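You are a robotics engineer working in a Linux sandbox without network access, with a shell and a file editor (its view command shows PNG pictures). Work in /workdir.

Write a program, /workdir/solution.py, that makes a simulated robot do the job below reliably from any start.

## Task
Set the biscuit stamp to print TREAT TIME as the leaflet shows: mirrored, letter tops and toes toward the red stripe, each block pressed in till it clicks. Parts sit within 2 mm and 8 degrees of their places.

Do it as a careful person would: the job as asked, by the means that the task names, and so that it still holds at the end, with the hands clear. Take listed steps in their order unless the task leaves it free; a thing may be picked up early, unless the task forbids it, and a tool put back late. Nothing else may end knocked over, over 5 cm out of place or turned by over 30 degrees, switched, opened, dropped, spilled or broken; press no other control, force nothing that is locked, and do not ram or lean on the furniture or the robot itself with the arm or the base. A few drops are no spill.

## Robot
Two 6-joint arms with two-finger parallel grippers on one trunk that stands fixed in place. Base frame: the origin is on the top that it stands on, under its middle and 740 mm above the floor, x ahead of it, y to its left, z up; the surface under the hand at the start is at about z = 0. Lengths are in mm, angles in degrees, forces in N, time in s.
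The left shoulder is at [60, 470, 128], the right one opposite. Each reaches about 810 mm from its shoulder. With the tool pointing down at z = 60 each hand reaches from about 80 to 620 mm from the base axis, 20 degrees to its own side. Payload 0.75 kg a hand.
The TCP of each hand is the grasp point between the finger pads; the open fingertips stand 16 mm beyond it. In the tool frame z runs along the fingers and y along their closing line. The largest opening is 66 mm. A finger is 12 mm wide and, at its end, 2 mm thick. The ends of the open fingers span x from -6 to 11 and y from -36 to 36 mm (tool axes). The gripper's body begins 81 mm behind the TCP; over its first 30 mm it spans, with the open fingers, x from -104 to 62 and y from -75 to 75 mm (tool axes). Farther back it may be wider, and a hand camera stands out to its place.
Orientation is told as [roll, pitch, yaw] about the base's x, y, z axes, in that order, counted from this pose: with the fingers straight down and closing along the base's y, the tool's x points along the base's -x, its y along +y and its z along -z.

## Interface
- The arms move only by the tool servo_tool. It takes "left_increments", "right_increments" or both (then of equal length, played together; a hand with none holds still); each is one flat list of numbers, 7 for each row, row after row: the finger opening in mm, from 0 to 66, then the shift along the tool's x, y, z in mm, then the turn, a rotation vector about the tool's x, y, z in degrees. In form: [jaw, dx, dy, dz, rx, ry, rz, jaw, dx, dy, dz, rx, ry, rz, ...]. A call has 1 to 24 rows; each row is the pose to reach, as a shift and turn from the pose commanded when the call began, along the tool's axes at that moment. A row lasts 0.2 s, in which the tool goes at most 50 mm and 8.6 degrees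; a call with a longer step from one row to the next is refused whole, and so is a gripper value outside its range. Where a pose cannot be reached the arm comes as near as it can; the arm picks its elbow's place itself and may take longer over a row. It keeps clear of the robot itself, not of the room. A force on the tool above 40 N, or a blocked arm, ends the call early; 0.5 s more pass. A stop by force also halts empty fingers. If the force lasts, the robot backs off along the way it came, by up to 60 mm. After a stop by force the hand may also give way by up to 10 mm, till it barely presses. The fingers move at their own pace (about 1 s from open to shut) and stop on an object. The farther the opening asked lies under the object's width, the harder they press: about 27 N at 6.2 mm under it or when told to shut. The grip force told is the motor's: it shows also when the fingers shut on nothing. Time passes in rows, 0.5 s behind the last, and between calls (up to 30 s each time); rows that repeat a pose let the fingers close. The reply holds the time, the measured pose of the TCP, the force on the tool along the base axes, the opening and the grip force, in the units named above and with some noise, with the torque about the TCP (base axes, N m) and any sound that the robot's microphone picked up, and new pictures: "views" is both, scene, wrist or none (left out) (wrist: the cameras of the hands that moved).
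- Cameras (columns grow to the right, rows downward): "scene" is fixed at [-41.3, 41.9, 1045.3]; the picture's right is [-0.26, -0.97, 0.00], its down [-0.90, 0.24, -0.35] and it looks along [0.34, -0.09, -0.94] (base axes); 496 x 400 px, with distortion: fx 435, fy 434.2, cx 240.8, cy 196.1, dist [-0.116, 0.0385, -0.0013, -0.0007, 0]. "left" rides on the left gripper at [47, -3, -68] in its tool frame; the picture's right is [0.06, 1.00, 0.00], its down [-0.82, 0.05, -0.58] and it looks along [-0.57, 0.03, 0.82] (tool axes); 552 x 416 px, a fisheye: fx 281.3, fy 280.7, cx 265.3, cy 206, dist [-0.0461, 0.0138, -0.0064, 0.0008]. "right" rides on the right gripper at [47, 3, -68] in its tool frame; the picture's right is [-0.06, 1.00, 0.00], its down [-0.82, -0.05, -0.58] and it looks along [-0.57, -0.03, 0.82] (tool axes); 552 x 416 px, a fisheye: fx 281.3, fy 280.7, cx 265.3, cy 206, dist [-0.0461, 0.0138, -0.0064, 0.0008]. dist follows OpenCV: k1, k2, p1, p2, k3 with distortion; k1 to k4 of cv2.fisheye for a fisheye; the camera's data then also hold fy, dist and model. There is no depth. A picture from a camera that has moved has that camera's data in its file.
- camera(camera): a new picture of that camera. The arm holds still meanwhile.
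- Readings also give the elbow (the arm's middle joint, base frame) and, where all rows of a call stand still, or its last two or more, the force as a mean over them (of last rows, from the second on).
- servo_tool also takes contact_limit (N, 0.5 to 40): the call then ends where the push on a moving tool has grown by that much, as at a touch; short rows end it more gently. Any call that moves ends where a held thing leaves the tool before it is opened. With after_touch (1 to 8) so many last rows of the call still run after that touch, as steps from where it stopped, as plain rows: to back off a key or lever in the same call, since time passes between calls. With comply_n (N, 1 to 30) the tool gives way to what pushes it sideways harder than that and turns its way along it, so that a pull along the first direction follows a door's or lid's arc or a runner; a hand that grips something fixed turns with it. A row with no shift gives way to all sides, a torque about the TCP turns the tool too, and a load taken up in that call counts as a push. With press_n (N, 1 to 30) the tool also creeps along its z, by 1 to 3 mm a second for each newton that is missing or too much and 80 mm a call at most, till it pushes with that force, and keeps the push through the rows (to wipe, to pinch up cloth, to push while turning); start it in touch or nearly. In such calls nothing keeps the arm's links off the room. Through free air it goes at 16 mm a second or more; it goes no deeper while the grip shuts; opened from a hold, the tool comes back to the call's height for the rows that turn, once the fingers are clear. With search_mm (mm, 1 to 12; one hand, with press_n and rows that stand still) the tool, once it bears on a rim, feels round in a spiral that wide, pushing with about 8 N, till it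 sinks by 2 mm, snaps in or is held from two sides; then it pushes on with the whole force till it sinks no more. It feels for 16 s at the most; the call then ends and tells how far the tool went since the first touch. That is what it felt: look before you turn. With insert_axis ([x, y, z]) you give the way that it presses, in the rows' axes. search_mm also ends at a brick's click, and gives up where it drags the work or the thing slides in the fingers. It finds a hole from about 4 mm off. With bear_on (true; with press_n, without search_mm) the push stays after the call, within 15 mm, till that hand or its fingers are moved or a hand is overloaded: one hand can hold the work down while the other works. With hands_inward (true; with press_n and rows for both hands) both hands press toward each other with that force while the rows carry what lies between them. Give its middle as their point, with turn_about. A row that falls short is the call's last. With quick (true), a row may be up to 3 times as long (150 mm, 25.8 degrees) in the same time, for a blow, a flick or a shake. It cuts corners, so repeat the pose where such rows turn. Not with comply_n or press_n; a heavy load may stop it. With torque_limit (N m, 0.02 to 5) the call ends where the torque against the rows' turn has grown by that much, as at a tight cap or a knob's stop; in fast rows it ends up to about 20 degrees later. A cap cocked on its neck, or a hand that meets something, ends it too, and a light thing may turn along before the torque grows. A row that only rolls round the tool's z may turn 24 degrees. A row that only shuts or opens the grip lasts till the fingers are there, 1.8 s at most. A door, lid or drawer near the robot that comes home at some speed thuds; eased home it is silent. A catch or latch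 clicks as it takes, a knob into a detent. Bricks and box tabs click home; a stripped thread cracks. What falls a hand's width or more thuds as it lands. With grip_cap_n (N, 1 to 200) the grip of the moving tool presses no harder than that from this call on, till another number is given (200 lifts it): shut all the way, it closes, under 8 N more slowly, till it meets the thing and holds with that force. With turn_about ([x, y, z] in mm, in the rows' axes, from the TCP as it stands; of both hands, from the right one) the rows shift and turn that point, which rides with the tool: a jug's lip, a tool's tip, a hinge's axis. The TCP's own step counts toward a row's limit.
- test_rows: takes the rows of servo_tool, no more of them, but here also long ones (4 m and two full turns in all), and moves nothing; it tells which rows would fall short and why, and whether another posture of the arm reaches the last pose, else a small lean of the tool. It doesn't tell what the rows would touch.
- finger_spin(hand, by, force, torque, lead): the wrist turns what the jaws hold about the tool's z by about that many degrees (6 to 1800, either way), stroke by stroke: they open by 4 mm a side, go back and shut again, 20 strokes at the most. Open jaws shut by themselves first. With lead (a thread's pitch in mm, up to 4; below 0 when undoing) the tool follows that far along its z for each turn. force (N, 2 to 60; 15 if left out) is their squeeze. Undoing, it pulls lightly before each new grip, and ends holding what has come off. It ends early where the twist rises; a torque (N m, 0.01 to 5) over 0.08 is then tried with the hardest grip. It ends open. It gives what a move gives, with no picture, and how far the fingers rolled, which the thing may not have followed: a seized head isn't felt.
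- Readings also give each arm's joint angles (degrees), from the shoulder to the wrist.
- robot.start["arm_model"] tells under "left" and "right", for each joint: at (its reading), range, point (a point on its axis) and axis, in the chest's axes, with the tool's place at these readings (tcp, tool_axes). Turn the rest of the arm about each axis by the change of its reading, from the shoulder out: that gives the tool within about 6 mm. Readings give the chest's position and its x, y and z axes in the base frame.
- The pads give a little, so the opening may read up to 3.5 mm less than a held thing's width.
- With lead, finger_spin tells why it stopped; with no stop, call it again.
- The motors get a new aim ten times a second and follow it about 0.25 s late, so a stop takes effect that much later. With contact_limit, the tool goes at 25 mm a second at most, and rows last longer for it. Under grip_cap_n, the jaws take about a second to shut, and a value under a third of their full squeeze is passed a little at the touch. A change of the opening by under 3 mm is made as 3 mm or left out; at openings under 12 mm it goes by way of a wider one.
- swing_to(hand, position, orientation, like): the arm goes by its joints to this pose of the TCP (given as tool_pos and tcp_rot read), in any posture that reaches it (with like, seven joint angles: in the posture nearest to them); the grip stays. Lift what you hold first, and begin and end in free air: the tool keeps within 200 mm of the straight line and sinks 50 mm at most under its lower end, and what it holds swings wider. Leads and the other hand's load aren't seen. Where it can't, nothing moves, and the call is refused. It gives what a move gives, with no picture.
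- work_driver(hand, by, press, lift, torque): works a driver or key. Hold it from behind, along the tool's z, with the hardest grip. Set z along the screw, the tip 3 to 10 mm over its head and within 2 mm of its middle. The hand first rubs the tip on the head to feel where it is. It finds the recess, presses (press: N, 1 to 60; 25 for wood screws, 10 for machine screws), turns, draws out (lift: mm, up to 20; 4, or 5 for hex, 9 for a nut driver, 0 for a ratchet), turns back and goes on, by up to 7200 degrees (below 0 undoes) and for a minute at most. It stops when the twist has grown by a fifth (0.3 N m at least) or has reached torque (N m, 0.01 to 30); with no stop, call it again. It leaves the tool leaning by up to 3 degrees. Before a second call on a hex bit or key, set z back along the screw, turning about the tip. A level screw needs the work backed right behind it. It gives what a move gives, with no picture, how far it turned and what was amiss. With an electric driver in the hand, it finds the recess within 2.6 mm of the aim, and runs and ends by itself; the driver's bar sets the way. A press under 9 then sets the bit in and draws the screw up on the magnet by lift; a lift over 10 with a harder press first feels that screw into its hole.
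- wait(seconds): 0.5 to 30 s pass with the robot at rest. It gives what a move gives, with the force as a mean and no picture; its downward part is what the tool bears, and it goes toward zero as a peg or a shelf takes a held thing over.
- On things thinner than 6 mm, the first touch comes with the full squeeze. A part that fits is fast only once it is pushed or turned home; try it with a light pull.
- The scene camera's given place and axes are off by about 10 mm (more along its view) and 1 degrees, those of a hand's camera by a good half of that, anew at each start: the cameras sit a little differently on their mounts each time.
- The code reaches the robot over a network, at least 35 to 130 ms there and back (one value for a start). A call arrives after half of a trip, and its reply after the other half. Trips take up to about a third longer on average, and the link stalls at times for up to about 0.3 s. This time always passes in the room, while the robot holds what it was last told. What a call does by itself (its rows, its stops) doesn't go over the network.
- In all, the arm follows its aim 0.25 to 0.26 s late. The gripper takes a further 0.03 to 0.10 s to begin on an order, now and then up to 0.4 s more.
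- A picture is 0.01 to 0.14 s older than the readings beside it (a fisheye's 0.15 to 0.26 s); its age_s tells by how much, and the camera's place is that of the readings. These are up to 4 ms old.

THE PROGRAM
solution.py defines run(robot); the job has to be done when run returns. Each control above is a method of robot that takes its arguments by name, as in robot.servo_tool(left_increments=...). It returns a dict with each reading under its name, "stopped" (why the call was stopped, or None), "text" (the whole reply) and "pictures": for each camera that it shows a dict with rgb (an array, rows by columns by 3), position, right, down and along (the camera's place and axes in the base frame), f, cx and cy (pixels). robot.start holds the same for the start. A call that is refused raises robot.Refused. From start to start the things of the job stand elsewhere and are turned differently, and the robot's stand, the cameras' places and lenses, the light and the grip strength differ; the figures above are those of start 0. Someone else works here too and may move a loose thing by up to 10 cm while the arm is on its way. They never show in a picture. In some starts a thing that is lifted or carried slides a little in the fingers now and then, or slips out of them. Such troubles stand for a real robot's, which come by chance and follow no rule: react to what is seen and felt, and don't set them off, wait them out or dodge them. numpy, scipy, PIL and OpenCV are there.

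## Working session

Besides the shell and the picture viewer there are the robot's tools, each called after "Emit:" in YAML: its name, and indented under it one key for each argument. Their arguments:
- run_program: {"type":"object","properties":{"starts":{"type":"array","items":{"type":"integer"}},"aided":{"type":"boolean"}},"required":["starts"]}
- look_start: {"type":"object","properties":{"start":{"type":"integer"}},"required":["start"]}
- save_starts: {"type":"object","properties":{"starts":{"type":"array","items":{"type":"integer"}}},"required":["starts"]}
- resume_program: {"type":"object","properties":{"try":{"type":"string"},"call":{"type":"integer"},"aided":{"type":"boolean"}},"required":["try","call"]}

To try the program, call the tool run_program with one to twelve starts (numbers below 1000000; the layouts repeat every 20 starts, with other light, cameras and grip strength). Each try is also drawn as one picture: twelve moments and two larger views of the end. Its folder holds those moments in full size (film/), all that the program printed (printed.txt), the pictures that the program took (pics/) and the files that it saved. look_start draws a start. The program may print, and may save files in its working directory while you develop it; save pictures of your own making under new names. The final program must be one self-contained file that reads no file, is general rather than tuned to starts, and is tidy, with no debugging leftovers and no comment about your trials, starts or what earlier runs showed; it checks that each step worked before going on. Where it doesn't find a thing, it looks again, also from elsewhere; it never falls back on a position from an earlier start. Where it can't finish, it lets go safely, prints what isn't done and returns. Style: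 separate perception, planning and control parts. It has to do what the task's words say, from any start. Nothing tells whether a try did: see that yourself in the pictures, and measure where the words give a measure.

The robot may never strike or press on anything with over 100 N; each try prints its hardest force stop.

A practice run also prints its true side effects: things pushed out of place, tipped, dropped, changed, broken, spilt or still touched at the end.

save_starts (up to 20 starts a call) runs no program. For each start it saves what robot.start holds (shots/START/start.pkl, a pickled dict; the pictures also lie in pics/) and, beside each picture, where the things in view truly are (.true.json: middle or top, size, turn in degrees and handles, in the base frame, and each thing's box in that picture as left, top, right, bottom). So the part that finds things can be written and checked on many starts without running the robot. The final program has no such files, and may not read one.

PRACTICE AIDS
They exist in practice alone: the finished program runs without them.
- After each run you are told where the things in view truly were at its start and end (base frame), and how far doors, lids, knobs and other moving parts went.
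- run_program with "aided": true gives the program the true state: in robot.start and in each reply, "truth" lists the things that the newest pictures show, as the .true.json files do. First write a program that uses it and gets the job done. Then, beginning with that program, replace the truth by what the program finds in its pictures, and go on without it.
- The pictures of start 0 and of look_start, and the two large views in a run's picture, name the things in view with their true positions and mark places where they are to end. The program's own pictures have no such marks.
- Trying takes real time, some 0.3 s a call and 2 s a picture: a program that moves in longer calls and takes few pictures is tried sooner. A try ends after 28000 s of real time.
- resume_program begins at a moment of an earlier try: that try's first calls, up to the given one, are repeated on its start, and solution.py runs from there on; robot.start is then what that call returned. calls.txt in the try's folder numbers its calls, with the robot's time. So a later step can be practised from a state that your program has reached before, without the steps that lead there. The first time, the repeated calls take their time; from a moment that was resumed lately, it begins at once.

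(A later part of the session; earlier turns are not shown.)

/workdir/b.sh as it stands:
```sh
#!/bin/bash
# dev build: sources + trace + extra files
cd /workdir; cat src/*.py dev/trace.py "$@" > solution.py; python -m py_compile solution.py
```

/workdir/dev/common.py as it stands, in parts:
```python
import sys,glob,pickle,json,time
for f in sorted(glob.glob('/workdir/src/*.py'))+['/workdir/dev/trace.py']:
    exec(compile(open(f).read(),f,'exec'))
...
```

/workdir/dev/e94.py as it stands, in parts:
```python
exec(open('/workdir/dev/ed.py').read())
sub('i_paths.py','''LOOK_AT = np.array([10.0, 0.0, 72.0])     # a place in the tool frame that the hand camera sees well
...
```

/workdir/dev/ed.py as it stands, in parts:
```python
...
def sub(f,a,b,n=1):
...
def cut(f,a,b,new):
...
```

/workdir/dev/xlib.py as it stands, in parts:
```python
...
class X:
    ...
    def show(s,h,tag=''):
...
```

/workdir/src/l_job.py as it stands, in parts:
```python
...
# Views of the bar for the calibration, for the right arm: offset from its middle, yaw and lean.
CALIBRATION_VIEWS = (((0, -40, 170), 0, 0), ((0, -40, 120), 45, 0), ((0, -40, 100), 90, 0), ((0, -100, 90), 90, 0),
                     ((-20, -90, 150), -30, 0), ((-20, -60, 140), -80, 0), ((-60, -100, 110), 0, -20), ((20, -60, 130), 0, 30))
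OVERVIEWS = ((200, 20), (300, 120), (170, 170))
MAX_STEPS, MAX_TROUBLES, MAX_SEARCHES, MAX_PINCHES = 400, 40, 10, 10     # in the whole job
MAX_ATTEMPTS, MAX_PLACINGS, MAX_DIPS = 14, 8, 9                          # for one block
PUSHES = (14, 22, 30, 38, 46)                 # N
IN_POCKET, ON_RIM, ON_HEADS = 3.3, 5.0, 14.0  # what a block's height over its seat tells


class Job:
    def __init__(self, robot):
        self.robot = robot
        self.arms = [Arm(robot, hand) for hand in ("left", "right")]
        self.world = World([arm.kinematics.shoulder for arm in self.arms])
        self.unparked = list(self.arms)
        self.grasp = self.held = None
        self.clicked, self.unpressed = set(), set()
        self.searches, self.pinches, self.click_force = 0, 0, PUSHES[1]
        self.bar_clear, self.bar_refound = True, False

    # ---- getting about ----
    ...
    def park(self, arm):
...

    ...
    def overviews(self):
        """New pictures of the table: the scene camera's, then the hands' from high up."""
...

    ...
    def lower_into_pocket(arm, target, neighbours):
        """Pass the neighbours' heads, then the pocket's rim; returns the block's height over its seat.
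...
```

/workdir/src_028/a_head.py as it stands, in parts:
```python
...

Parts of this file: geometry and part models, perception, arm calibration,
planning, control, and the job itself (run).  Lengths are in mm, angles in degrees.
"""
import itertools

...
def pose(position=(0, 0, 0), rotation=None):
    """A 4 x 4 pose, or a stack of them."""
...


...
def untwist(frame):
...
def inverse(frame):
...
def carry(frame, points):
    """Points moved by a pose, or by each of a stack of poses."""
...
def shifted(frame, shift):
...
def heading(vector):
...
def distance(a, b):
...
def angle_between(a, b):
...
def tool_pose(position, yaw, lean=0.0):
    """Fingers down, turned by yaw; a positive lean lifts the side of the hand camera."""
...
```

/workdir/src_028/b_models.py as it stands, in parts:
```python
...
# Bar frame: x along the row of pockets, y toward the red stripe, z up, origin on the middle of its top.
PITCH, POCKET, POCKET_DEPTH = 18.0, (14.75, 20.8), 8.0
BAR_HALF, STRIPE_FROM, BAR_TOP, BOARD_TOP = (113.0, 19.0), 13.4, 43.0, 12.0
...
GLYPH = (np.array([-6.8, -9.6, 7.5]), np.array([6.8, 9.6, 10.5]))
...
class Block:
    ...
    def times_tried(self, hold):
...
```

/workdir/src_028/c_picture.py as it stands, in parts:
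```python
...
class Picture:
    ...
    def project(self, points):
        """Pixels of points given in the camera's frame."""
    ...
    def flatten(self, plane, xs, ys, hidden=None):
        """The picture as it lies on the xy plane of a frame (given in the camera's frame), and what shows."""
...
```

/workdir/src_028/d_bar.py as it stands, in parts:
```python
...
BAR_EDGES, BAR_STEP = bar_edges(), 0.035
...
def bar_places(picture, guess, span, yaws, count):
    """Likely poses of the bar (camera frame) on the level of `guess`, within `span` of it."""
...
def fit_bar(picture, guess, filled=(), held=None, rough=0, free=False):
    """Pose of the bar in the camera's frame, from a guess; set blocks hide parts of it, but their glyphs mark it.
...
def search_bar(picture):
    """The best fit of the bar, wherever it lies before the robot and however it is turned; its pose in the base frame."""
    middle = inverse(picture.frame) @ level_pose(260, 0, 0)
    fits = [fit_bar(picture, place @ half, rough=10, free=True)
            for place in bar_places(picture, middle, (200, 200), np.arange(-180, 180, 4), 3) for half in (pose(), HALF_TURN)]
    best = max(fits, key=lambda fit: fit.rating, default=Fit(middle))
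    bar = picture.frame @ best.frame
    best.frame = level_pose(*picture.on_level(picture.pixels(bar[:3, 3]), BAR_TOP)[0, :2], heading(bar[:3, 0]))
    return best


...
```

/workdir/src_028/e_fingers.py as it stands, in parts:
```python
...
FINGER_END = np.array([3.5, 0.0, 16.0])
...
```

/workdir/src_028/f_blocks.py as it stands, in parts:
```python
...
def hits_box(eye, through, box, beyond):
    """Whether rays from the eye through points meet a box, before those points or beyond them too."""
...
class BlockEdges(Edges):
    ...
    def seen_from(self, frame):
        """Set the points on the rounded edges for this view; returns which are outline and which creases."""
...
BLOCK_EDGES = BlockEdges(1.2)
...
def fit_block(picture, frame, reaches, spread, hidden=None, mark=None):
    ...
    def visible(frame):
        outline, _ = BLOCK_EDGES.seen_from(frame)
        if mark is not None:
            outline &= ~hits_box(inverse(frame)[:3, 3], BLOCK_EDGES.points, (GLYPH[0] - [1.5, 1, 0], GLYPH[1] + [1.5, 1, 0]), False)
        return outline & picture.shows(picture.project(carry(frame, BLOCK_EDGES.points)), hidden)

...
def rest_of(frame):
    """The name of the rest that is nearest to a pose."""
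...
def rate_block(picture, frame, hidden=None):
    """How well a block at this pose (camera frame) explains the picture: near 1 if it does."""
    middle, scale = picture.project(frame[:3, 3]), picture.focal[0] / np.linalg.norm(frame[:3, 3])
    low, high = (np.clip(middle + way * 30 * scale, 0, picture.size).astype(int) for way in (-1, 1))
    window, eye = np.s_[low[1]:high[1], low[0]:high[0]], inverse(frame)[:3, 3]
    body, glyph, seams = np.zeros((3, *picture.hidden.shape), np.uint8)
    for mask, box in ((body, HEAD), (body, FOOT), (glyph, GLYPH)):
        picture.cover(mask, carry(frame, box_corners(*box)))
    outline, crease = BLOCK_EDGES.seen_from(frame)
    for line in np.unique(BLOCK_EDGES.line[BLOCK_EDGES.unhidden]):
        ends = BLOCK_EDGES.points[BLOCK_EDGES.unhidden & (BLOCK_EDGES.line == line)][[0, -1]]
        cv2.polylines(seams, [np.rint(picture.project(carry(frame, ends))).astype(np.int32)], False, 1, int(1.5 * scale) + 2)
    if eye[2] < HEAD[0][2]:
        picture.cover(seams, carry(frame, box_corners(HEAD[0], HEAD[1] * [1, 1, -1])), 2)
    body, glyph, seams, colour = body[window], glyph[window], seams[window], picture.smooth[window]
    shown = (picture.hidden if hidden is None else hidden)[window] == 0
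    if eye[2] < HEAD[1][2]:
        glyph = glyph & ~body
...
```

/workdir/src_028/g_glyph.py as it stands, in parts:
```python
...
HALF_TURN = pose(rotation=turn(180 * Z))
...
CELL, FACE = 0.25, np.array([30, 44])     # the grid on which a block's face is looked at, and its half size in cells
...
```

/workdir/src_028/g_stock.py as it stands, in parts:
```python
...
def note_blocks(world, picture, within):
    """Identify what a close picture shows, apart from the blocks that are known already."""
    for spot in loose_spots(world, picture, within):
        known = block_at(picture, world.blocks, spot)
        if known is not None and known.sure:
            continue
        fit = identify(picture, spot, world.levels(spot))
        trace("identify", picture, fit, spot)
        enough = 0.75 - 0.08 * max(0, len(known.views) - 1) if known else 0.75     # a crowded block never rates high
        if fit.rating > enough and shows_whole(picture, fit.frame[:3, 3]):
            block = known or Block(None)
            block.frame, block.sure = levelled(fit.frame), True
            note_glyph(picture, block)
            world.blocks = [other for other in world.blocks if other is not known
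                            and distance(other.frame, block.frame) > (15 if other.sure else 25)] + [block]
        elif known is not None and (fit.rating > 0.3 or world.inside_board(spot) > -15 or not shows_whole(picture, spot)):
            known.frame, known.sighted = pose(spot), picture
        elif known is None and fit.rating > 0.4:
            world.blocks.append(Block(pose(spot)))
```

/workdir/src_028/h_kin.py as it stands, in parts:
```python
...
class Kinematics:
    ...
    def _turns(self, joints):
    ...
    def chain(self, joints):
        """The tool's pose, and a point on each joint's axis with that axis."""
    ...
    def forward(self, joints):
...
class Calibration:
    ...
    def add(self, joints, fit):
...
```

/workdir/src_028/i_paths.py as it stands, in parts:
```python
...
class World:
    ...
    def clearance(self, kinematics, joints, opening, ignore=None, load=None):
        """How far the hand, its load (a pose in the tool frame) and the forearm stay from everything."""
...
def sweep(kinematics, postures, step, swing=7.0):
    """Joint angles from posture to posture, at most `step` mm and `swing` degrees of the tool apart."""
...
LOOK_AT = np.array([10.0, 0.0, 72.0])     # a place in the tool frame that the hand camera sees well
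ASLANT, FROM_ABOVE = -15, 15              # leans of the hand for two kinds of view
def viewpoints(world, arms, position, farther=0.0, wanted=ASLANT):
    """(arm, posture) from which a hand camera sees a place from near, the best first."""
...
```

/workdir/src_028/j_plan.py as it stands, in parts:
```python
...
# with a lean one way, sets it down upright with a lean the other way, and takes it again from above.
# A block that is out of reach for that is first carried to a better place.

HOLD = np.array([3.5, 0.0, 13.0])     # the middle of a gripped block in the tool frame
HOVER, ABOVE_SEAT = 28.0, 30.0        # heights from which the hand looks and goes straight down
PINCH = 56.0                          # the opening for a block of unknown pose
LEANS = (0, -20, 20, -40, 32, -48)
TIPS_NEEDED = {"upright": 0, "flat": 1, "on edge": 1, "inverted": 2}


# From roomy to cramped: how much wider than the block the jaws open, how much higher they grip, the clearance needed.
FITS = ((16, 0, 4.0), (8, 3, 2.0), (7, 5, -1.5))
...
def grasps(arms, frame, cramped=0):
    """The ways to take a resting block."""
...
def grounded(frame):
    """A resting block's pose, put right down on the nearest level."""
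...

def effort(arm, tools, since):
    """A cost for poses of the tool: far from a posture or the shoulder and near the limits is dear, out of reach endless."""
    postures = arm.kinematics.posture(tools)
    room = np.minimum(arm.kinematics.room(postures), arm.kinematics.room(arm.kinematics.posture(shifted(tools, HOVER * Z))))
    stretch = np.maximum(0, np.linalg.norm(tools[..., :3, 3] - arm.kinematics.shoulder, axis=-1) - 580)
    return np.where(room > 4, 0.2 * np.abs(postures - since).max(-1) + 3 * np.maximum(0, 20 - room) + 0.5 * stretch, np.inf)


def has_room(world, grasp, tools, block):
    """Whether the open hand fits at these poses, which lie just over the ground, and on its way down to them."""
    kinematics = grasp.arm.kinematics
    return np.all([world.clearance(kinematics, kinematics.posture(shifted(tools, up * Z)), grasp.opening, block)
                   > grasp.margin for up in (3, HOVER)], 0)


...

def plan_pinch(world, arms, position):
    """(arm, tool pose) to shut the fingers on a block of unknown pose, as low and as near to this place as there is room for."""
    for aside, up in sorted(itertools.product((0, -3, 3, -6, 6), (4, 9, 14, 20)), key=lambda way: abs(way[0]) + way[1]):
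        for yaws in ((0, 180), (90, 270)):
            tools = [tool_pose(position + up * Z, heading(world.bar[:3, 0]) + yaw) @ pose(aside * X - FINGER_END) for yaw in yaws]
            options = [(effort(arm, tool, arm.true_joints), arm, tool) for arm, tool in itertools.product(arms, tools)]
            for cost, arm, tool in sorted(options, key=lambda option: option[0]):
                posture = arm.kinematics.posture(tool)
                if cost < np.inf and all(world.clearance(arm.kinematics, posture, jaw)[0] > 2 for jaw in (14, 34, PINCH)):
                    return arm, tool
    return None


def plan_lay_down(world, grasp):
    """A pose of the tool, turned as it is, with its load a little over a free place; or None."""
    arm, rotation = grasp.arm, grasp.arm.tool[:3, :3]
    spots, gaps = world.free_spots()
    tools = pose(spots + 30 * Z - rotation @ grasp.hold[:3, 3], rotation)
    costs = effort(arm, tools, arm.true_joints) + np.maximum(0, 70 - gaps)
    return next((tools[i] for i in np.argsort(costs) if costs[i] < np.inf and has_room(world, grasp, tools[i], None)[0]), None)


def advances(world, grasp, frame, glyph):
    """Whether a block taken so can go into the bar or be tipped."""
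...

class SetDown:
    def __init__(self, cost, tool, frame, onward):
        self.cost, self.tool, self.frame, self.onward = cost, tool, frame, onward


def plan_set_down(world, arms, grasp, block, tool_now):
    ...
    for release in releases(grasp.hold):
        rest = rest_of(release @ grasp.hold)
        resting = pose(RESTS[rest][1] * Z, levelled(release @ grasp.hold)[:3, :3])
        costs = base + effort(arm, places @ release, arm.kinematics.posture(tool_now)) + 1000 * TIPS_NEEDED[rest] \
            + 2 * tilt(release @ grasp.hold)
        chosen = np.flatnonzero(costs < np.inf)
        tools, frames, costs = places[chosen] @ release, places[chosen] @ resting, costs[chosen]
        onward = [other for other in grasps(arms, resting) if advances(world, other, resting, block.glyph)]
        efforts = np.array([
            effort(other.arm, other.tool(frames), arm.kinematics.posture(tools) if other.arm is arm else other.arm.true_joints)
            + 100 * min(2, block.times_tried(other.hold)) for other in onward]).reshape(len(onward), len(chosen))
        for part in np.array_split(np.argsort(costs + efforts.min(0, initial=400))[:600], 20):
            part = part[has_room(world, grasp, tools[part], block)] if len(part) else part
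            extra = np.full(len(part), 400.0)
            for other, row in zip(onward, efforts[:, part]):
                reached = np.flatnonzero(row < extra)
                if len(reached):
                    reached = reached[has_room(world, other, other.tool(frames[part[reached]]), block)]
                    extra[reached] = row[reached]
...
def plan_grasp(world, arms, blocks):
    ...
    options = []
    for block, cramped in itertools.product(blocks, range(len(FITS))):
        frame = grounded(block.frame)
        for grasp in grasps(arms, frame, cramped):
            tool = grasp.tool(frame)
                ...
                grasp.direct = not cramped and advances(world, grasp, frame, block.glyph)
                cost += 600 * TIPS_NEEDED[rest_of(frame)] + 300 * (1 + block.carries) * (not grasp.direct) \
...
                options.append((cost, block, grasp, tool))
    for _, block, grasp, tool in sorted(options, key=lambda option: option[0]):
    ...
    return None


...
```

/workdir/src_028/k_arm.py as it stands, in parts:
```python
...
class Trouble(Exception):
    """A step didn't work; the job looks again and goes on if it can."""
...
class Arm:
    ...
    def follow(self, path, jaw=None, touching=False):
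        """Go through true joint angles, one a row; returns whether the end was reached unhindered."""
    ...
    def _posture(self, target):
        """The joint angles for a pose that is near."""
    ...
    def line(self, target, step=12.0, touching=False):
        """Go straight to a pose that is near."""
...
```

View /workdir/runs/028_start208/film.png

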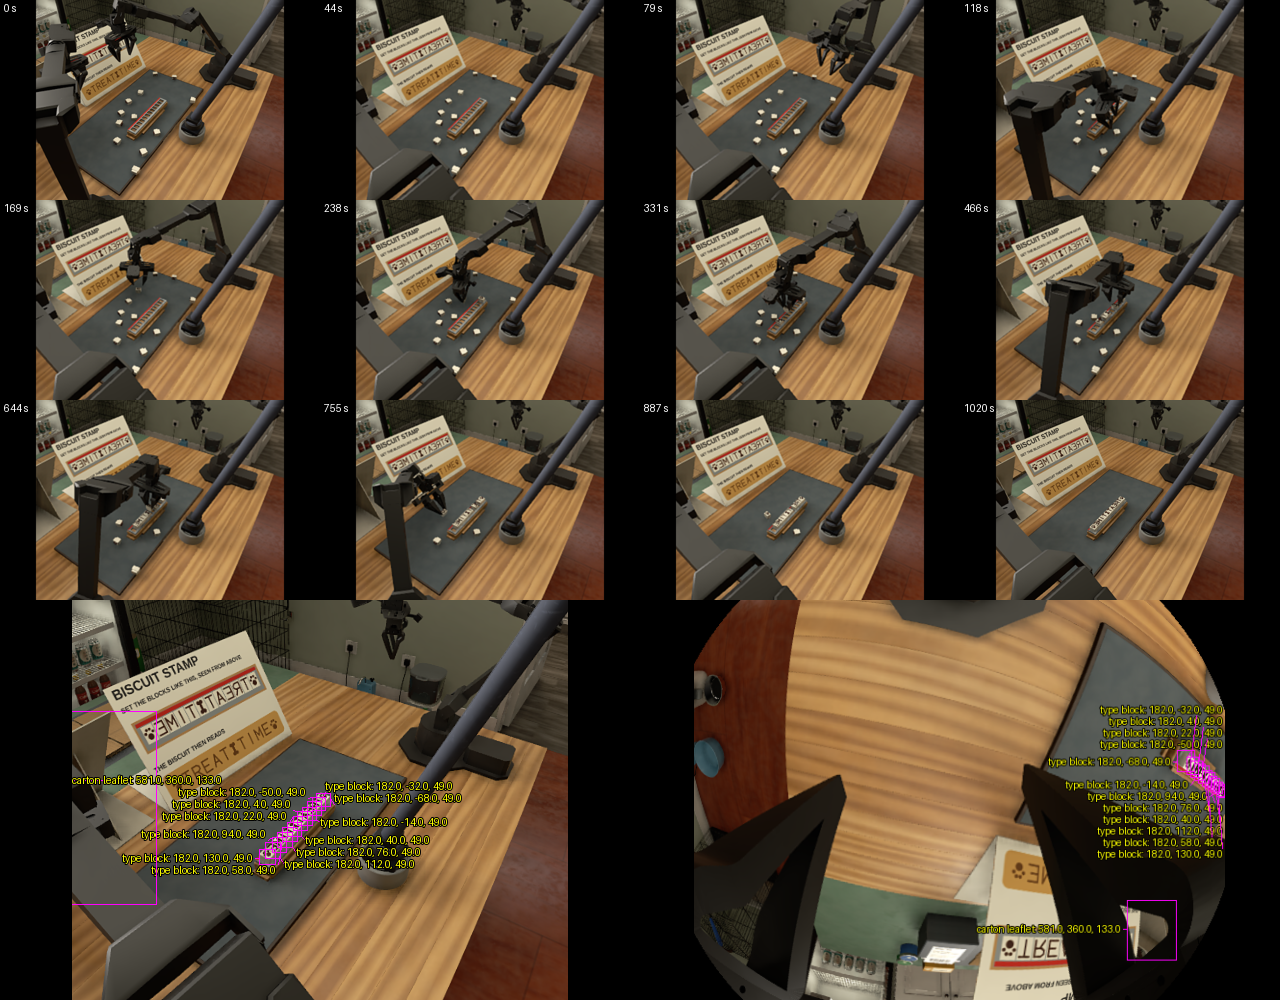

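```bash
cd /workdir && cat > dev/mk_final.py <<'EOF'
import glob,re,ast,collections
text=''.join(open(f).read().rstrip('\n')+'\n\n\n' for f in sorted(glob.glob('/workdir/src/*.py')))
drop=re.compile(r'^\s*(trace\(|identify\.fits|rate_block\.parts|read_glyph\.matches|fit\.marks)')
text='\n'.join(l.rstrip() for l in text.split('\n') if not drop.match(l))
text=re.sub(r'\n{4,}','\n\n\n',text).rstrip('\n')+'\n'
open('/workdir/final.py','w').write(text)
tree=ast.parse(text)
words=collections.Counter(re.findall(r'[A-Za-z_]\w*',re.sub(r'""".*?"""|#[^\n]*','',text,flags=re.S)))
names=set()
for n in ast.walk(tree):
    if isinstance(n,(ast.FunctionDef,ast.ClassDef)): names.add(n.name)
    if isinstance(n,ast.Name) and isinstance(n.ctx,ast.Store): names.add(n.id)
    if isinstance(n,ast.Attribute) and isinstance(n.ctx,ast.Store): names.add(n.attr)
print('used once:',[n for n in names if words[n]<2])
loads={n.attr for n in ast.walk(tree) if isinstance(n,ast.Attribute) and isinstance(n.ctx,ast.Load)}
print('attrs never read:',{n.attr for n in ast.walk(tree) if isinstance(n,ast.Attribute) and isinstance(n.ctx,ast.Store)}-loads)
for f in ast.walk(tree):
    if isinstance(f,ast.FunctionDef):
        ld={n.id for n in ast.walk(f) if isinstance(n,ast.Name) and isinstance(n.ctx,ast.Load)}
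        st={n.id for n in ast.walk(f) if isinstance(n,ast.Name) and isinstance(n.ctx,ast.Store)}|{a.arg for a in f.args.args}
        u=st-ld-{'_','self'}
        if u: print(f.name,'unused',u)
print(len(text.split('\n')),'lines; long:',[(i+1,len(l)) for i,l in enumerate(text.split('\n')) if len(l)>125], 'trace' in text)
EOF
python dev/mk_final.py; cat src/e_fingers.py
```

```text
used once: ['run', 'POCKET_DEPTH']
attrs never read: set()
rate_block unused {'crease'}
2116 lines; long: [(451, 126), (581, 132), (964, 130), (1156, 130), (1294, 130), (1326, 129), (1329, 130), (1344, 127), (1377, 127), (1394, 127), (1464, 128), (1566, 128), (1569, 127), (1570, 126), (1610, 127), (1686, 128), (1744, 126), (2097, 128), (2104, 127)] True
# ---- the fingers ------------------------------------------------------------

# Edges of the finger on the +y side when the jaws are shut (tool frame): its end, its outer ridge,
# its inner edge and two sides of its cut-out, each with the number of points to look at.
FINGER_LINES = (((8.7, 0.0, 16.0), (-1.6, 0.0, 16.1), 8),
                ((8.7, 0.8, 16.0), (16.2, 17.25, -22.0), 25),
                ((-1.6, 0.0, 16.1), (-22.0, 5.55, -42.0), 25),
                ((2.6, 1.2, -4.5), (-18.85, 8.0, -55.9), 20),
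                ((3.45, 1.2, -4.85), (9.45, 6.9, -43.2), 20))
FINGER_END = np.array([3.5, 0.0, 16.0])


def finger_outline(opening):
    points = np.vstack([np.add(a, np.linspace(0.1, 0.9, count)[:, None] * np.subtract(b, a))
                        for a, b, count in FINGER_LINES]) + opening / 2 * Y
    return np.vstack([points, points * [1, -1, 1]])


def find_mounts(pictures, opening, told):
    """Likely poses of the hand camera in the tool frame, from where the fingers show in its pictures; the best first."""
    ridges = 0
    for picture in pictures:
        slopes = [cv2.Sobel(picture.smooth, cv2.CV_32F, *order) for order in ((1, 0), (0, 1))]
        ridges = ridges + np.minimum(sum((slope * slope).sum(-1) for slope in slopes), 120.0 ** 2) ** 0.25
    lens, outline = pictures[0], finger_outline(opening)

    def rate(shifts, blur):
        image = cv2.GaussianBlur(ridges, (0, 0), blur) - cv2.GaussianBlur(ridges, (0, 0), 4 * blur + 2)
        return np.concatenate([lens.sample(lens.project(carry(inverse(told), outline - part[:, None])), image).mean(1)
                               for part in np.array_split(shifts, 8)])

    across = np.arange(-14, 14.1, 1.0)
    shifts = np.array(list(itertools.product(across, across, np.arange(-32, 32.1, 2.0)))) @ told[:3, :3].T
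    scores, mounts = rate(shifts, 2.0), []
    enough = 0.8 * scores.max()
    while scores.max() >= enough and len(mounts) < 3:
        best = shifts[scores.argmax()]
        scores[np.linalg.norm(shifts - best, axis=1) < 9] = -np.inf
        for blur, cell in ((1.0, 0.4), (0.6, 0.15)):
            near = best + cell * np.array(list(itertools.product(range(-4, 5), repeat=3)))
            best = near[rate(near, blur).argmax()]
        mounts.append(shifted(told, best))
    return mounts


def cover_fingers(picture, mount, opening):
    """Mark the parts of a hand camera's picture that the fingers hide."""
    (apex, corner, _), (ridge, knee, _), (_, inner, _) = (map(np.array, line) for line in FINGER_LINES[:3])
    knee, inner = ridge + 1.25 * (knee - ridge), corner + 1.3 * (inner - corner)
    path = [inner, corner, apex, ridge, knee, (24, 34, -36), (24, 70, -36), (-30, 70, -60)]
    path = np.vstack([np.linspace(a, b, 8) for a, b in zip(path, path[1:] + path[:1])]) + opening / 2 * Y
    for side in (1, -1):
        outline = np.rint(picture.project(carry(inverse(mount), path * [1, side, 1]))).astype(np.int32)
        cv2.fillPoly(picture.hidden, [outline], 1)
        cv2.polylines(picture.hidden, [outline], True, 1, 5)
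```

```bash
cd /workdir && grep -n trace final.py; awk 'length>120 {print FILENAME": "$0}' src/*.py | grep -v "trace(" | cut -c5-
```

```text
28:    sine, cosine = np.linalg.norm(skew), (np.trace(matrix) - 1) / 2
b_models.py:     """A loose block.  Unless it is `sure`, only its place is known; once its glyph is read, y points to that one's top."""
c_picture.py:             points, pixels, normals = np.vstack([points, point]), np.vstack([pixels, expected]), np.vstack([normals, normal])
d_bar.py:     """The best fit of the bar, wherever it lies before the robot and however it is turned; its pose in the base frame."""
d_bar.py:             for place in bar_places(picture, middle, (200, 200), np.arange(-180, 180, 4), 3) for half in (pose(), HALF_TURN)]
d_bar.py:     points = np.vstack([BAR_EDGES.points[lost & (np.abs(BAR_EDGES.points[:, :2]) < np.array(BAR_HALF) - 1).all(1)], *covered])
e_fingers.py:     """Likely poses of the hand camera in the tool frame, from where the fingers show in its pictures; the best first."""
f_blocks.py:             outline &= ~hits_box(inverse(frame)[:3, 3], BLOCK_EDGES.points, (GLYPH[0] - [1.5, 1, 0], GLYPH[1] + [1.5, 1, 0]), False)
f_blocks.py:         cv2.polylines(seams, [np.rint(picture.project(carry(frame, ends))).astype(np.int32)], False, 1, int(1.5 * scale) + 2)
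g_glyph.py:     """For a block (camera frame): how well each glyph fits its face, and with what shift; nothing if that doesn't show."""
g_glyph.py:     flat, shown = picture.flatten(frame @ pose(GLYPH[0][2] * Z), *(np.arange(-n, n + 1) * CELL for n in FACE + rim), hidden)
g_stock.py:         elif known is not None and (fit.rating > 0.3 or world.inside_board(spot) > -15 or not shows_whole(picture, spot)):
h_kin.py:         turns, rotation, shift, points, axes = self._turns(joints), np.eye(3), np.zeros(joints.shape[:-1] + (3,)), [], []
h_kin.py:         upper, lower, span = self.points[2] - self.shoulder, self.points[4] - self.points[2], self.points[4] - self.shoulder
h_kin.py:         at_shoulder, at_elbow = np.arccos((a * a + c * c - b * b) / (2 * a * c)), np.arccos((a * a + b * b - c * c) / (2 * a * b))
i_paths.py: DETOURS = ((25, 0, 0), (25, 20, 0), (55, 0, 0), (55, 45, 0), (55, 0, 60), (100, 0, 0), (50, 120, 0), (110, 110, 0), (110, 220, 0))
i_paths.py:             tools = np.array([tool_pose(position, yaw, lean) for yaw in range(-180, 180, 20)]) @ pose(-LOOK_AT - farther * Z)
j_plan.py:     """A cost for poses of the tool: far from a posture or the shoulder and near the limits is dear, out of reach endless."""
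j_plan.py:     room = np.minimum(arm.kinematics.room(postures), arm.kinematics.room(arm.kinematics.posture(shifted(tools, HOVER * Z))))
j_plan.py:     return np.where(room > 4, 0.2 * np.abs(postures - since).max(-1) + 3 * np.maximum(0, 20 - room) + 0.5 * stretch, np.inf)
j_plan.py:                 options.append((effort(arm, grasp.tool(world.bar @ place), arm.true_joints) + 10 * neighbours ** 2, index, place))
j_plan.py:     return min(itertools.product(arms, tools), key=lambda pair: effort(pair[0], world.bar @ pair[1], pair[0].true_joints))
j_plan.py:     """(arm, tool pose) to shut the fingers on a block of unknown pose, as low and as near to this place as there is room for."""
j_plan.py:             tools = [tool_pose(position + up * Z, heading(world.bar[:3, 0]) + yaw) @ pose(aside * X - FINGER_END) for yaw in yaws]
j_plan.py:                 if cost < np.inf and all(world.clearance(arm.kinematics, posture, jaw)[0] > 2 for jaw in (14, 34, PINCH)):
j_plan.py:     return next((tools[i] for i in np.argsort(costs) if costs[i] < np.inf and has_room(world, grasp, tools[i], None)[0]), None)
j_plan.py:             effort(other.arm, other.tool(frames), arm.kinematics.posture(tools) if other.arm is arm else other.arm.true_joints)
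j_plan.py:     """The next block and the grasp on it: one that brings it nearer to the bar, else one that carries it to a better place."""
j_plan.py:                     + 900 * cramped + 100 * (abs(grasp.hold[1, 2]) > 0.5) + 60 * (1 + tool[2, 2]) + 40 * (tool[2, 0] > 0.1) \
j_plan.py:         if distance(tool, planned) < 12 and angle_between(tool, planned) < 12 and abs(tool[2, 0] - planned[2, 0]) < 0.01:
j_plan.py:             if old.arm.kinematics.room(old.arm.kinematics.posture(tool)) > 1 and has_room(world, grasp, tool, block)[0] \
k_arm.py:         self.rest = self.kinematics.posture(tool_pose(self.kinematics.shoulder * [1, 0.96, 0] + [170, 0, 250], -20 * self.side))
k_arm.py:             rows = [float(value) for tool in self.kinematics.forward(part) for value in (self.jaw, *untwist(base @ tool))]
k_arm.py:         return self.follow(sweep(self.kinematics, [self.true_joints, self._posture(target)], step)[1:], touching=touching)
k_arm.py:             if np.linalg.norm(gap[:2]) < within and abs(gap[2]) < max(1.5, within) and np.abs(gap[3:]).max() < max(1.2, within):
k_arm.py:             steps = [np.linalg.lstsq(slope * used, miss, rcond=None)[0] * used for used in itertools.product((0, 1), repeat=6)]
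k_arm.py:             step = min(steps, key=lambda step: ((miss - slope @ step) ** 2).sum() + ((0.06 * slope[:, step != 0]) ** 2).sum())
l_job.py:                      ((-20, -90, 150), -30, 0), ((-20, -60, 140), -80, 0), ((-60, -100, 110), 0, -20), ((20, -60, 130), 0, 30))
l_job.py:         for place in itertools.chain([world.bar], (fit.frame for fit in map(search_bar, self.overviews()) if fit.rating > 100)):
l_job.py:             for arm, posture in itertools.islice(viewpoints(world, self.arms, carry(world.bar, x * X), 40, FROM_ABOVE), 1):
l_job.py:                 place = world.board[:3, 3] + [x, y * arm.side, -20] + min(earlier, 3) * spread.uniform(-30, 30, 3) * [1, 1, 0]
l_job.py:         """Measure how the block sits in the fingers, unless its glyph shows that it hasn't moved; returns the picture."""
l_job.py:             if (goal @ self.grasp.hold)[2, 3] < 0 or not arm.line(goal, 5, touching=True) or arm.tool[2, 3] > goal[2, 3] + 3:
l_job.py:         height = self.lower_into_pocket(arm, target, [side * bar[:3, 0] for side in (-1, 1) if index + side in world.filled])
l_job.py:         for action in [self.carry_off, self.lay_down] * bool(self.held) + [lambda arm=arm: self.park(arm) for arm in self.arms]:
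l_job.py:         print("Not done: the right block hasn't clicked into pocket " + ", ".join(left) + "." if left else "The stamp is set.")
```

```bash
cd /workdir && cat > dev/e95.py <<'EOF'
exec(open('/workdir/dev/ed.py').read())
sub('a_head.py','''Parts of this file: geometry and part models, perception, arm calibration,
planning, control, and the job itself (run).  Lengths are in mm, angles in degrees.
''','''Both arms are first calibrated on close views of the stamp bar.  Then each block is found with the hand
cameras, stood upright by regrasping, read, lowered into its pocket and pressed until its click is heard.

Parts of this file: geometry, the parts' shapes, perception, the arm's model and its calibration,
planning, control, and the job itself (run).  Lengths are in mm, angles in degrees.
''')
sub('b_models.py','PITCH, POCKET, POCKET_DEPTH = 18.0, (14.75, 20.8), 8.0','PITCH, POCKET = 18.0, (14.75, 20.8)')
sub('b_models.py','''"""A loose block.  Unless it is `sure`, only its place is known; once its glyph is read, y points to that one's top."""''','''"""A loose block.  Unless it is `sure`, only its place is known; once it is read, y points to its glyph's top."""''')
sub('c_picture.py','''            points, pixels, normals = np.vstack([points, point]), np.vstack([pixels, expected]), np.vstack([normals, normal])
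''','''            points, pixels = np.vstack([points, point]), np.vstack([pixels, expected])
            normals = np.vstack([normals, normal])
''')
sub('d_bar.py','''"""The best fit of the bar, wherever it lies before the robot and however it is turned; its pose in the base frame."""''','''"""The best fit of the bar (base frame), wherever it lies before the robot and however it is turned."""''')
sub('d_bar.py','''    fits = [fit_bar(picture, place @ half, rough=10, free=True)
            for place in bar_places(picture, middle, (200, 200), np.arange(-180, 180, 4), 3) for half in (pose(), HALF_TURN)]
''','''    places = bar_places(picture, middle, (200, 200), np.arange(-180, 180, 4), 3)
    fits = [fit_bar(picture, place @ half, rough=10, free=True) for place in places for half in (pose(), HALF_TURN)]
''')
sub('d_bar.py','''    points = np.vstack([BAR_EDGES.points[lost & (np.abs(BAR_EDGES.points[:, :2]) < np.array(BAR_HALF) - 1).all(1)], *covered])
''','''    inner = (np.abs(BAR_EDGES.points[:, :2]) < np.array(BAR_HALF) - 1).all(1)
    points = np.vstack([BAR_EDGES.points[lost & inner], *covered])
''')
sub('e_fingers.py','from where the fingers show in its pictures; the best first."""','from the fingers in its pictures; the best first."""')
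sub('f_blocks.py','''            outline &= ~hits_box(inverse(frame)[:3, 3], BLOCK_EDGES.points, (GLYPH[0] - [1.5, 1, 0], GLYPH[1] + [1.5, 1, 0]), False)
''','''            by_glyph = (GLYPH[0] - [1.5, 1, 0], GLYPH[1] + [1.5, 1, 0])
            outline &= ~hits_box(inverse(frame)[:3, 3], BLOCK_EDGES.points, by_glyph, False)
''')
sub('f_blocks.py','''        cv2.polylines(seams, [np.rint(picture.project(carry(frame, ends))).astype(np.int32)], False, 1, int(1.5 * scale) + 2)
''','''        seam = np.rint(picture.project(carry(frame, ends))).astype(np.int32)
        cv2.polylines(seams, [seam], False, 1, int(1.5 * scale) + 2)
''')
sub('f_blocks.py','''    outline, crease = BLOCK_EDGES.seen_from(frame)
    for line in''','''    outline, _ = BLOCK_EDGES.seen_from(frame)
    for line in''')
sub('g_glyph.py','''"""For a block (camera frame): how well each glyph fits its face, and with what shift; nothing if that doesn't show."""''','''"""(score, glyph, shift) of each glyph on a block's face (camera frame); nothing if that face doesn't show."""''')
sub('g_glyph.py','''    flat, shown = picture.flatten(frame @ pose(GLYPH[0][2] * Z), *(np.arange(-n, n + 1) * CELL for n in FACE + rim), hidden)
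''','''    xs, ys = (np.arange(-n, n + 1) * CELL for n in FACE + rim)
    flat, shown = picture.flatten(frame @ pose(GLYPH[0][2] * Z), xs, ys, hidden)
''')
sub('g_stock.py','elif known is not None and (fit.rating > 0.3','elif known and (fit.rating > 0.3')
sub('g_stock.py','elif known is None and fit.rating > 0.4','elif not known and fit.rating > 0.4')
sub('g_stock.py','if known is not None and known.sure:','if known and known.sure:')
sub('h_kin.py','''        turns, rotation, shift, points, axes = self._turns(joints), np.eye(3), np.zeros(joints.shape[:-1] + (3,)), [], []
''','''        turns, points, axes = self._turns(joints), [], []
        rotation, shift = np.eye(3), np.zeros(joints.shape[:-1] + (3,))
''')
sub('h_kin.py','''        upper, lower, span = self.points[2] - self.shoulder, self.points[4] - self.points[2], self.points[4] - self.shoulder
''','''        upper, lower = self.points[2] - self.shoulder, self.points[4] - self.points[2]
        span = self.points[4] - self.shoulder
''')
sub('h_kin.py','''        at_shoulder, at_elbow = np.arccos((a * a + c * c - b * b) / (2 * a * c)), np.arccos((a * a + b * b - c * c) / (2 * a * b))
''','''        at_shoulder = np.arccos((a * a + c * c - b * b) / (2 * a * c))
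        at_elbow = np.arccos((a * a + b * b - c * c) / (2 * a * b))
''')
sub('i_paths.py','(55, 0, 60), (100, 0, 0), (50, 120, 0)','(55, 0, 60),\n           (100, 0, 0), (50, 120, 0)')
sub('i_paths.py','''            tools = np.array([tool_pose(position, yaw, lean) for yaw in range(-180, 180, 20)]) @ pose(-LOOK_AT - farther * Z)
''','''            tools = np.array([tool_pose(position, yaw, lean) for yaw in range(-180, 180, 20)])
            tools = tools @ pose(-LOOK_AT - farther * Z)
''')
sub('j_plan.py','''# A block that is out of reach for that is first carried to a better place.

HOLD''','''# A block that is out of reach for that is first carried to a better place.

HOLD''')
sub('j_plan.py','''"inverted": 2}


# From roomy''','''"inverted": 2}
# From roomy''')
cut('j_plan.py','def effort(','def has_room','''def effort(arm, tools, since):
    """A cost for poses of the tool: it grows far from a posture or the shoulder, and near the joints' limits."""
    kinematics = arm.kinematics
    postures = kinematics.posture(tools)
    room = np.minimum(kinematics.room(postures), kinematics.room(kinematics.posture(shifted(tools, HOVER * Z))))
    stretch = np.maximum(0, np.linalg.norm(tools[..., :3, 3] - kinematics.shoulder, axis=-1) - 580)
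    cost = 0.2 * np.abs(postures - since).max(-1) + 3 * np.maximum(0, 20 - room) + 0.5 * stretch
    return np.where(room > 4, cost, np.inf)


''')
sub('j_plan.py','''                options.append((effort(arm, grasp.tool(world.bar @ place), arm.true_joints) + 10 * neighbours ** 2, index, place))
''','''                cost = effort(arm, grasp.tool(world.bar @ place), arm.true_joints) + 10 * neighbours ** 2
                options.append((cost, index, place))
''')
sub('j_plan.py','''    return min(itertools.product(arms, tools), key=lambda pair: effort(pair[0], world.bar @ pair[1], pair[0].true_joints))
''','''    return min(itertools.product(arms, tools),
               key=lambda pair: effort(pair[0], world.bar @ pair[1], pair[0].true_joints))
''')
cut('j_plan.py','def plan_pinch(','def plan_lay_down','''def plan_pinch(world, arms, position):
    """(arm, tool pose) to shut the fingers on a block of unknown pose, as low and as near as there is room for."""
    ways = sorted(itertools.product((0, -3, 3, -6, 6), (4, 9, 14, 20)), key=lambda way: abs(way[0]) + way[1])
    for (aside, up), yaws in itertools.product(ways, ((0, 180), (90, 270))):
        tools = [tool_pose(position + up * Z, heading(world.bar[:3, 0]) + yaw) @ pose(aside * X - FINGER_END)
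                 for yaw in yaws]
        options = [(effort(arm, tool, arm.true_joints), arm, tool) for arm, tool in itertools.product(arms, tools)]
        for cost, arm, tool in sorted(options, key=lambda option: option[0]):
            posture = arm.kinematics.posture(tool)
            if cost < np.inf and all(world.clearance(arm.kinematics, posture, jaw)[0] > 2 for jaw in (14, 34, PINCH)):
                return arm, tool
    return None


''')
sub('j_plan.py','''    return next((tools[i] for i in np.argsort(costs) if costs[i] < np.inf and has_room(world, grasp, tools[i], None)[0]), None)
''','''    for i in np.argsort(costs):
        if costs[i] < np.inf and has_room(world, grasp, tools[i], None)[0]:
            return tools[i]
    return None
''')
sub('j_plan.py','''        efforts = np.array([
            effort(other.arm, other.tool(frames), arm.kinematics.posture(tools) if other.arm is arm else other.arm.true_joints)
            + 100 * min(2, block.times_tried(other.hold)) for other in onward]).reshape(len(onward), len(chosen))
''','''        after = {other: arm.kinematics.posture(tools) if other is arm else other.true_joints for other in arms}
        efforts = np.reshape([effort(other.arm, other.tool(frames), after[other.arm])
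                              + 100 * min(2, block.times_tried(other.hold)) for other in onward],
                             (len(onward), len(chosen)))
''')
sub('j_plan.py','''class SetDown:
    def''','''class SetDown:
    """The tool's pose at the release, the block's pose after it, and whether it can be taken onward from there."""

    def''')
sub('j_plan.py','''"""The next block and the grasp on it: one that brings it nearer to the bar, else one that carries it to a better place."""''','''"""The next block and a grasp that brings it nearer to its pocket, else one that carries it to a better place."""''')
cut('j_plan.py','                cost += 600 * TIPS_NEEDED','                options.append((cost, block, grasp, tool))','''                detour = 600 * TIPS_NEEDED[rest_of(frame)] + 300 * (1 + block.carries) * (not grasp.direct)
                awkward = 900 * cramped + 100 * (abs(grasp.hold[1, 2]) > 0.5) + 60 * (1 + tool[2, 2]) \\
                    + 40 * (tool[2, 0] > 0.1)
                cost += detour + awkward + 250 * block.times_tried(grasp.hold) + 700 * max(0, block.attempts - 4)
''')
cut('j_plan.py','''    frame = grounded(block.frame)
    for grasp in grasps([old.arm]''',None,'''    frame, kinematics = grounded(block.frame), old.arm.kinematics
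    for grasp in grasps([old.arm], frame, old.cramped):
        tool = grasp.tool(frame)
        same_lean = abs(tool[2, 0] - planned[2, 0]) < 0.01
        if same_lean and distance(tool, planned) < 12 and angle_between(tool, planned) < 12:
            grasp.margin -= 1.5
            if kinematics.room(kinematics.posture(tool)) > 1 and has_room(world, grasp, tool, block)[0] \\
                    and (not old.direct or advances(world, grasp, frame, block.glyph)):
                return grasp
    return None


''')
sub('k_arm.py','''        self.rest = self.kinematics.posture(tool_pose(self.kinematics.shoulder * [1, 0.96, 0] + [170, 0, 250], -20 * self.side))
''','''        aside = self.kinematics.shoulder * [1, 0.96, 0] + [170, 0, 250]
        self.rest = self.kinematics.posture(tool_pose(aside, -20 * self.side))
''')
sub('k_arm.py','''            rows = [float(value) for tool in self.kinematics.forward(part) for value in (self.jaw, *untwist(base @ tool))]
''','''            tools = base @ self.kinematics.forward(part)
            rows = [float(value) for tool in tools for value in (self.jaw, *untwist(tool))]
''')
sub('k_arm.py','''        return self.follow(sweep(self.kinematics, [self.true_joints, self._posture(target)], step)[1:], touching=touching)
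''','''        path = sweep(self.kinematics, [self.true_joints, self._posture(target)], step)
        return self.follow(path[1:], touching=touching)
''')
sub('k_arm.py','''            if np.linalg.norm(gap[:2]) < within and abs(gap[2]) < max(1.5, within) and np.abs(gap[3:]).max() < max(1.2, within):
''','''            if np.linalg.norm(gap[:2]) < within and abs(gap[2]) < max(1.5, within) \\
                    and np.abs(gap[3:]).max() < max(1.2, within):
''')
sub('k_arm.py','''            steps = [np.linalg.lstsq(slope * used, miss, rcond=None)[0] * used for used in itertools.product((0, 1), repeat=6)]
            step = min(steps, key=lambda step: ((miss - slope @ step) ** 2).sum() + ((0.06 * slope[:, step != 0]) ** 2).sum())
            if not self.follow([self.true_joints + step]):
''','''            steps = [np.linalg.lstsq(slope * used, miss, rcond=None)[0] * used
                     for used in itertools.product((0, 1), repeat=6)]
            costs = [((miss - slope @ step) ** 2).sum() + ((0.06 * slope[:, step != 0]) ** 2).sum() for step in steps]
            if not self.follow([self.true_joints + steps[np.argmin(costs)]]):
''')
sub('l_job.py','''CALIBRATION_VIEWS = (((0, -40, 170), 0, 0), ((0, -40, 120), 45, 0), ((0, -40, 100), 90, 0), ((0, -100, 90), 90, 0),
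                     ((-20, -90, 150), -30, 0), ((-20, -60, 140), -80, 0), ((-60, -100, 110), 0, -20), ((20, -60, 130), 0, 30))
OVERVIEWS = ((200, 20), (300, 120), (170, 170))''','''CALIBRATION_VIEWS = (((0, -40, 170), 0, 0), ((0, -40, 120), 45, 0), ((0, -40, 100), 90, 0), ((0, -100, 90), 90, 0),
                     ((-20, -90, 150), -30, 0), ((-20, -60, 140), -80, 0), ((-60, -100, 110), 0, -20),
                     ((20, -60, 130), 0, 30))
OVERVIEWS = ((200, 20), (300, 120), (170, 170))                          # where a hand looks over the table''')
sub('l_job.py','''PUSHES = (14, 22, 30, 38, 46)                 # N
IN_POCKET, ON_RIM, ON_HEADS = 3.3, 5.0, 14.0  # what''','''PUSHES = (14, 22, 30, 38, 46)                                            # N
IN_POCKET, ON_RIM, ON_HEADS = 3.3, 5.0, 14.0                             # what''')
sub('l_job.py','''class Job:
    def''','''class Job:
    """The state of the work, and its steps.  A step that doesn't work out raises Trouble."""

    def''')
sub('l_job.py','''        for place in itertools.chain([world.bar], (fit.frame for fit in map(search_bar, self.overviews()) if fit.rating > 100)):
''','''        from_afar = (fit.frame for fit in map(search_bar, self.overviews()) if fit.rating > 100)
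        for place in itertools.chain([world.bar], from_afar):
''')
sub('l_job.py','''            for arm, posture in itertools.islice(viewpoints(world, self.arms, carry(world.bar, x * X), 40, FROM_ABOVE), 1):
''','''            views = viewpoints(world, self.arms, carry(world.bar, x * X), 40, FROM_ABOVE)
            for arm, posture in itertools.islice(views, 1):
''')
sub('l_job.py','''                place = world.board[:3, 3] + [x, y * arm.side, -20] + min(earlier, 3) * spread.uniform(-30, 30, 3) * [1, 1, 0]
''','''                offset = min(earlier, 3) * spread.uniform(-30, 30, 3) * [1, 1, 0]
                place = world.board[:3, 3] + [x, y * arm.side, -20] + offset
''')
sub('l_job.py','''"""Measure how the block sits in the fingers, unless its glyph shows that it hasn't moved; returns the picture."""''','''"""Measure how the block sits in the fingers, unless its glyph hasn't moved; returns the picture."""''')
sub('l_job.py','''            if (goal @ self.grasp.hold)[2, 3] < 0 or not arm.line(goal, 5, touching=True) or arm.tool[2, 3] > goal[2, 3] + 3:
''','''            if (goal @ self.grasp.hold)[2, 3] < 0 or not arm.line(goal, 5, touching=True) \\
                    or arm.tool[2, 3] > goal[2, 3] + 3:
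''')
sub('l_job.py','''        height = self.lower_into_pocket(arm, target, [side * bar[:3, 0] for side in (-1, 1) if index + side in world.filled])
''','''        neighbours = [side * bar[:3, 0] for side in (-1, 1) if index + side in world.filled]
        height = self.lower_into_pocket(arm, target, neighbours)
''')
sub('l_job.py','''        for action in [self.carry_off, self.lay_down] * bool(self.held) + [lambda arm=arm: self.park(arm) for arm in self.arms]:
''','''        actions = [self.carry_off, self.lay_down] if self.held else []
        for action in actions + [functools.partial(self.park, arm) for arm in self.arms]:
''')
sub('l_job.py','''        print("Not done: the right block hasn't clicked into pocket " + ", ".join(left) + "." if left else "The stamp is set.")
''','''        if left:
            print(f"Not done: the right block hasn't clicked into pocket {', '.join(left)}.")
        else:
            print("The stamp is set.")
''')
sub('a_head.py','import itertools','import functools\nimport itertools')
EOF
python dev/e95.py && sed -i 's/len(l)>125/len(l)>120/; s/, .trace. in text//' dev/mk_final.py && python dev/mk_final.py; grep -n "^# \|#  *[A-Za-z]" final.py | grep -v "====" | cut -c1-170
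```

```text
used once: ['run']
attrs never read: set()
2158 lines; long: []
17:# Geometry
105:# The parts
108:# Bar frame: x along the row of pockets, y toward the red stripe, z up, origin on the middle of its top.
112:# The board, the cradle on it and the room that the leaflets stand in, in the frame of the bar in its cradle.
116:# The leaflet's row as seen from above, left to right with the stripe on top.
119:# Block frame: as the bar's when the block is set; origin in the middle of its head.
157:# Perception
280:MARK_WEIGHT = 4.0     # a mark counts for as much as so many edge points
325:# ---- the bar ----------------------------------------------------------------
410:            # From beyond an end, the frame's pale side shows and would pass for its top.
465:# ---- the fingers ------------------------------------------------------------
467:# Edges of the finger on the +y side when the jaws are shut (tool frame): its end, its outer ridge,
468:# its inner edge and two sides of its cut-out, each with the number of points to look at.
522:# ---- the blocks -------------------------------------------------------------
615:# How a block can rest: its rotation at yaw 0, the height of its origin, and the yaws that look different.
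764:# ---- the glyphs -------------------------------------------------------------
782:# Convex parts of the glyphs as they stand on the blocks (mirrored), top toward +y.
795:CELL, FACE = 0.25, np.array([30, 44])     # the grid on which a block's face is looked at, and its half size in cells
816:    brown = np.log((flat[..., 0] + 4) / (flat[..., 1] + 4))     # unlike darkness, this doesn't follow the shadows
849:# ---- keeping stock of the loose blocks ----------------------------------------
901:        enough = 0.75 - 0.08 * max(0, len(known.views) - 1) if known else 0.75     # a crowded block never rates high
915:# The arm's model and its calibration
918:JOINTS = [0, 1, 3, 4, 5, 6]     # the third of the seven readings is a joint that this arm doesn't have
1058:# Planning
1061:# Sections through a finger (z, x from, x to, y from, y to; y counted from its pad) and boxes of the hand's body.
1086:        # The robot's own stand, as (x, y, radius, top).
1167:# Ways to leave a place: up, back toward the shoulder and away from the robot's stand.
1199:LOOK_AT = np.array([10.0, 0.0, 72.0])     # a place in the tool frame that the hand camera sees well
1200:ASLANT, FROM_ABOVE = -15, 15              # leans of the hand for two kinds of view
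1221:# ---- taking and setting down --------------------------------------------------
1223:# The hand can't lean far enough to put a lying block straight into the bar.  So it takes the block
1224:# with a lean one way, sets it down upright with a lean the other way, and takes it again from above.
1225:# A block that is out of reach for that is first carried to a better place.
1227:HOLD = np.array([3.5, 0.0, 13.0])     # the middle of a gripped block in the tool frame
1228:HOVER, ABOVE_SEAT = 28.0, 30.0        # heights from which the hand looks and goes straight down
1229:PINCH = 56.0                          # the opening for a block of unknown pose
1232:# From roomy to cramped: how much wider than the block the jaws open, how much higher they grip, the clearance needed.
1456:# Control
1464:FRICTION_LAG = np.array([0.15, 0.65, 0.33, 0.12, 0.17, 0.12])     # degrees that each joint trails its aim
1465:STIFFNESS = np.array([0.75, 4.6, 4.0, 0.17, 0.65, 0.18])          # N m for each degree that it is held back
1467:TOUCH, DIP_FORCE = 8.5, 11.0                                      # N upward: surely a touch; the most that a dip bears
1635:# The job
1638:# Views of the bar for the calibration, for the right arm: offset from its middle, yaw and lean.
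1642:OVERVIEWS = ((200, 20), (300, 120), (170, 170))                          # where a hand looks over the table
1643:MAX_STEPS, MAX_TROUBLES, MAX_SEARCHES, MAX_PINCHES = 400, 40, 10, 10     # in the whole job
1644:MAX_ATTEMPTS, MAX_PLACINGS, MAX_DIPS = 14, 8, 9                          # for one block
1645:PUSHES = (14, 22, 30, 38, 46)                                            # N
1646:IN_POCKET, ON_RIM, ON_HEADS = 3.3, 5.0, 14.0                             # what a block's height over its seat tells
1973:        grasp.dipped = True     # a touch may turn the block in the fingers
```

```bash
cd /workdir && ./b.sh && rm -rf src_029 && cp -r src src_029 && rm -rf runs/00[0-9]_* runs/01[0-9]_* 2>/dev/null
```

```text
(no output)
```

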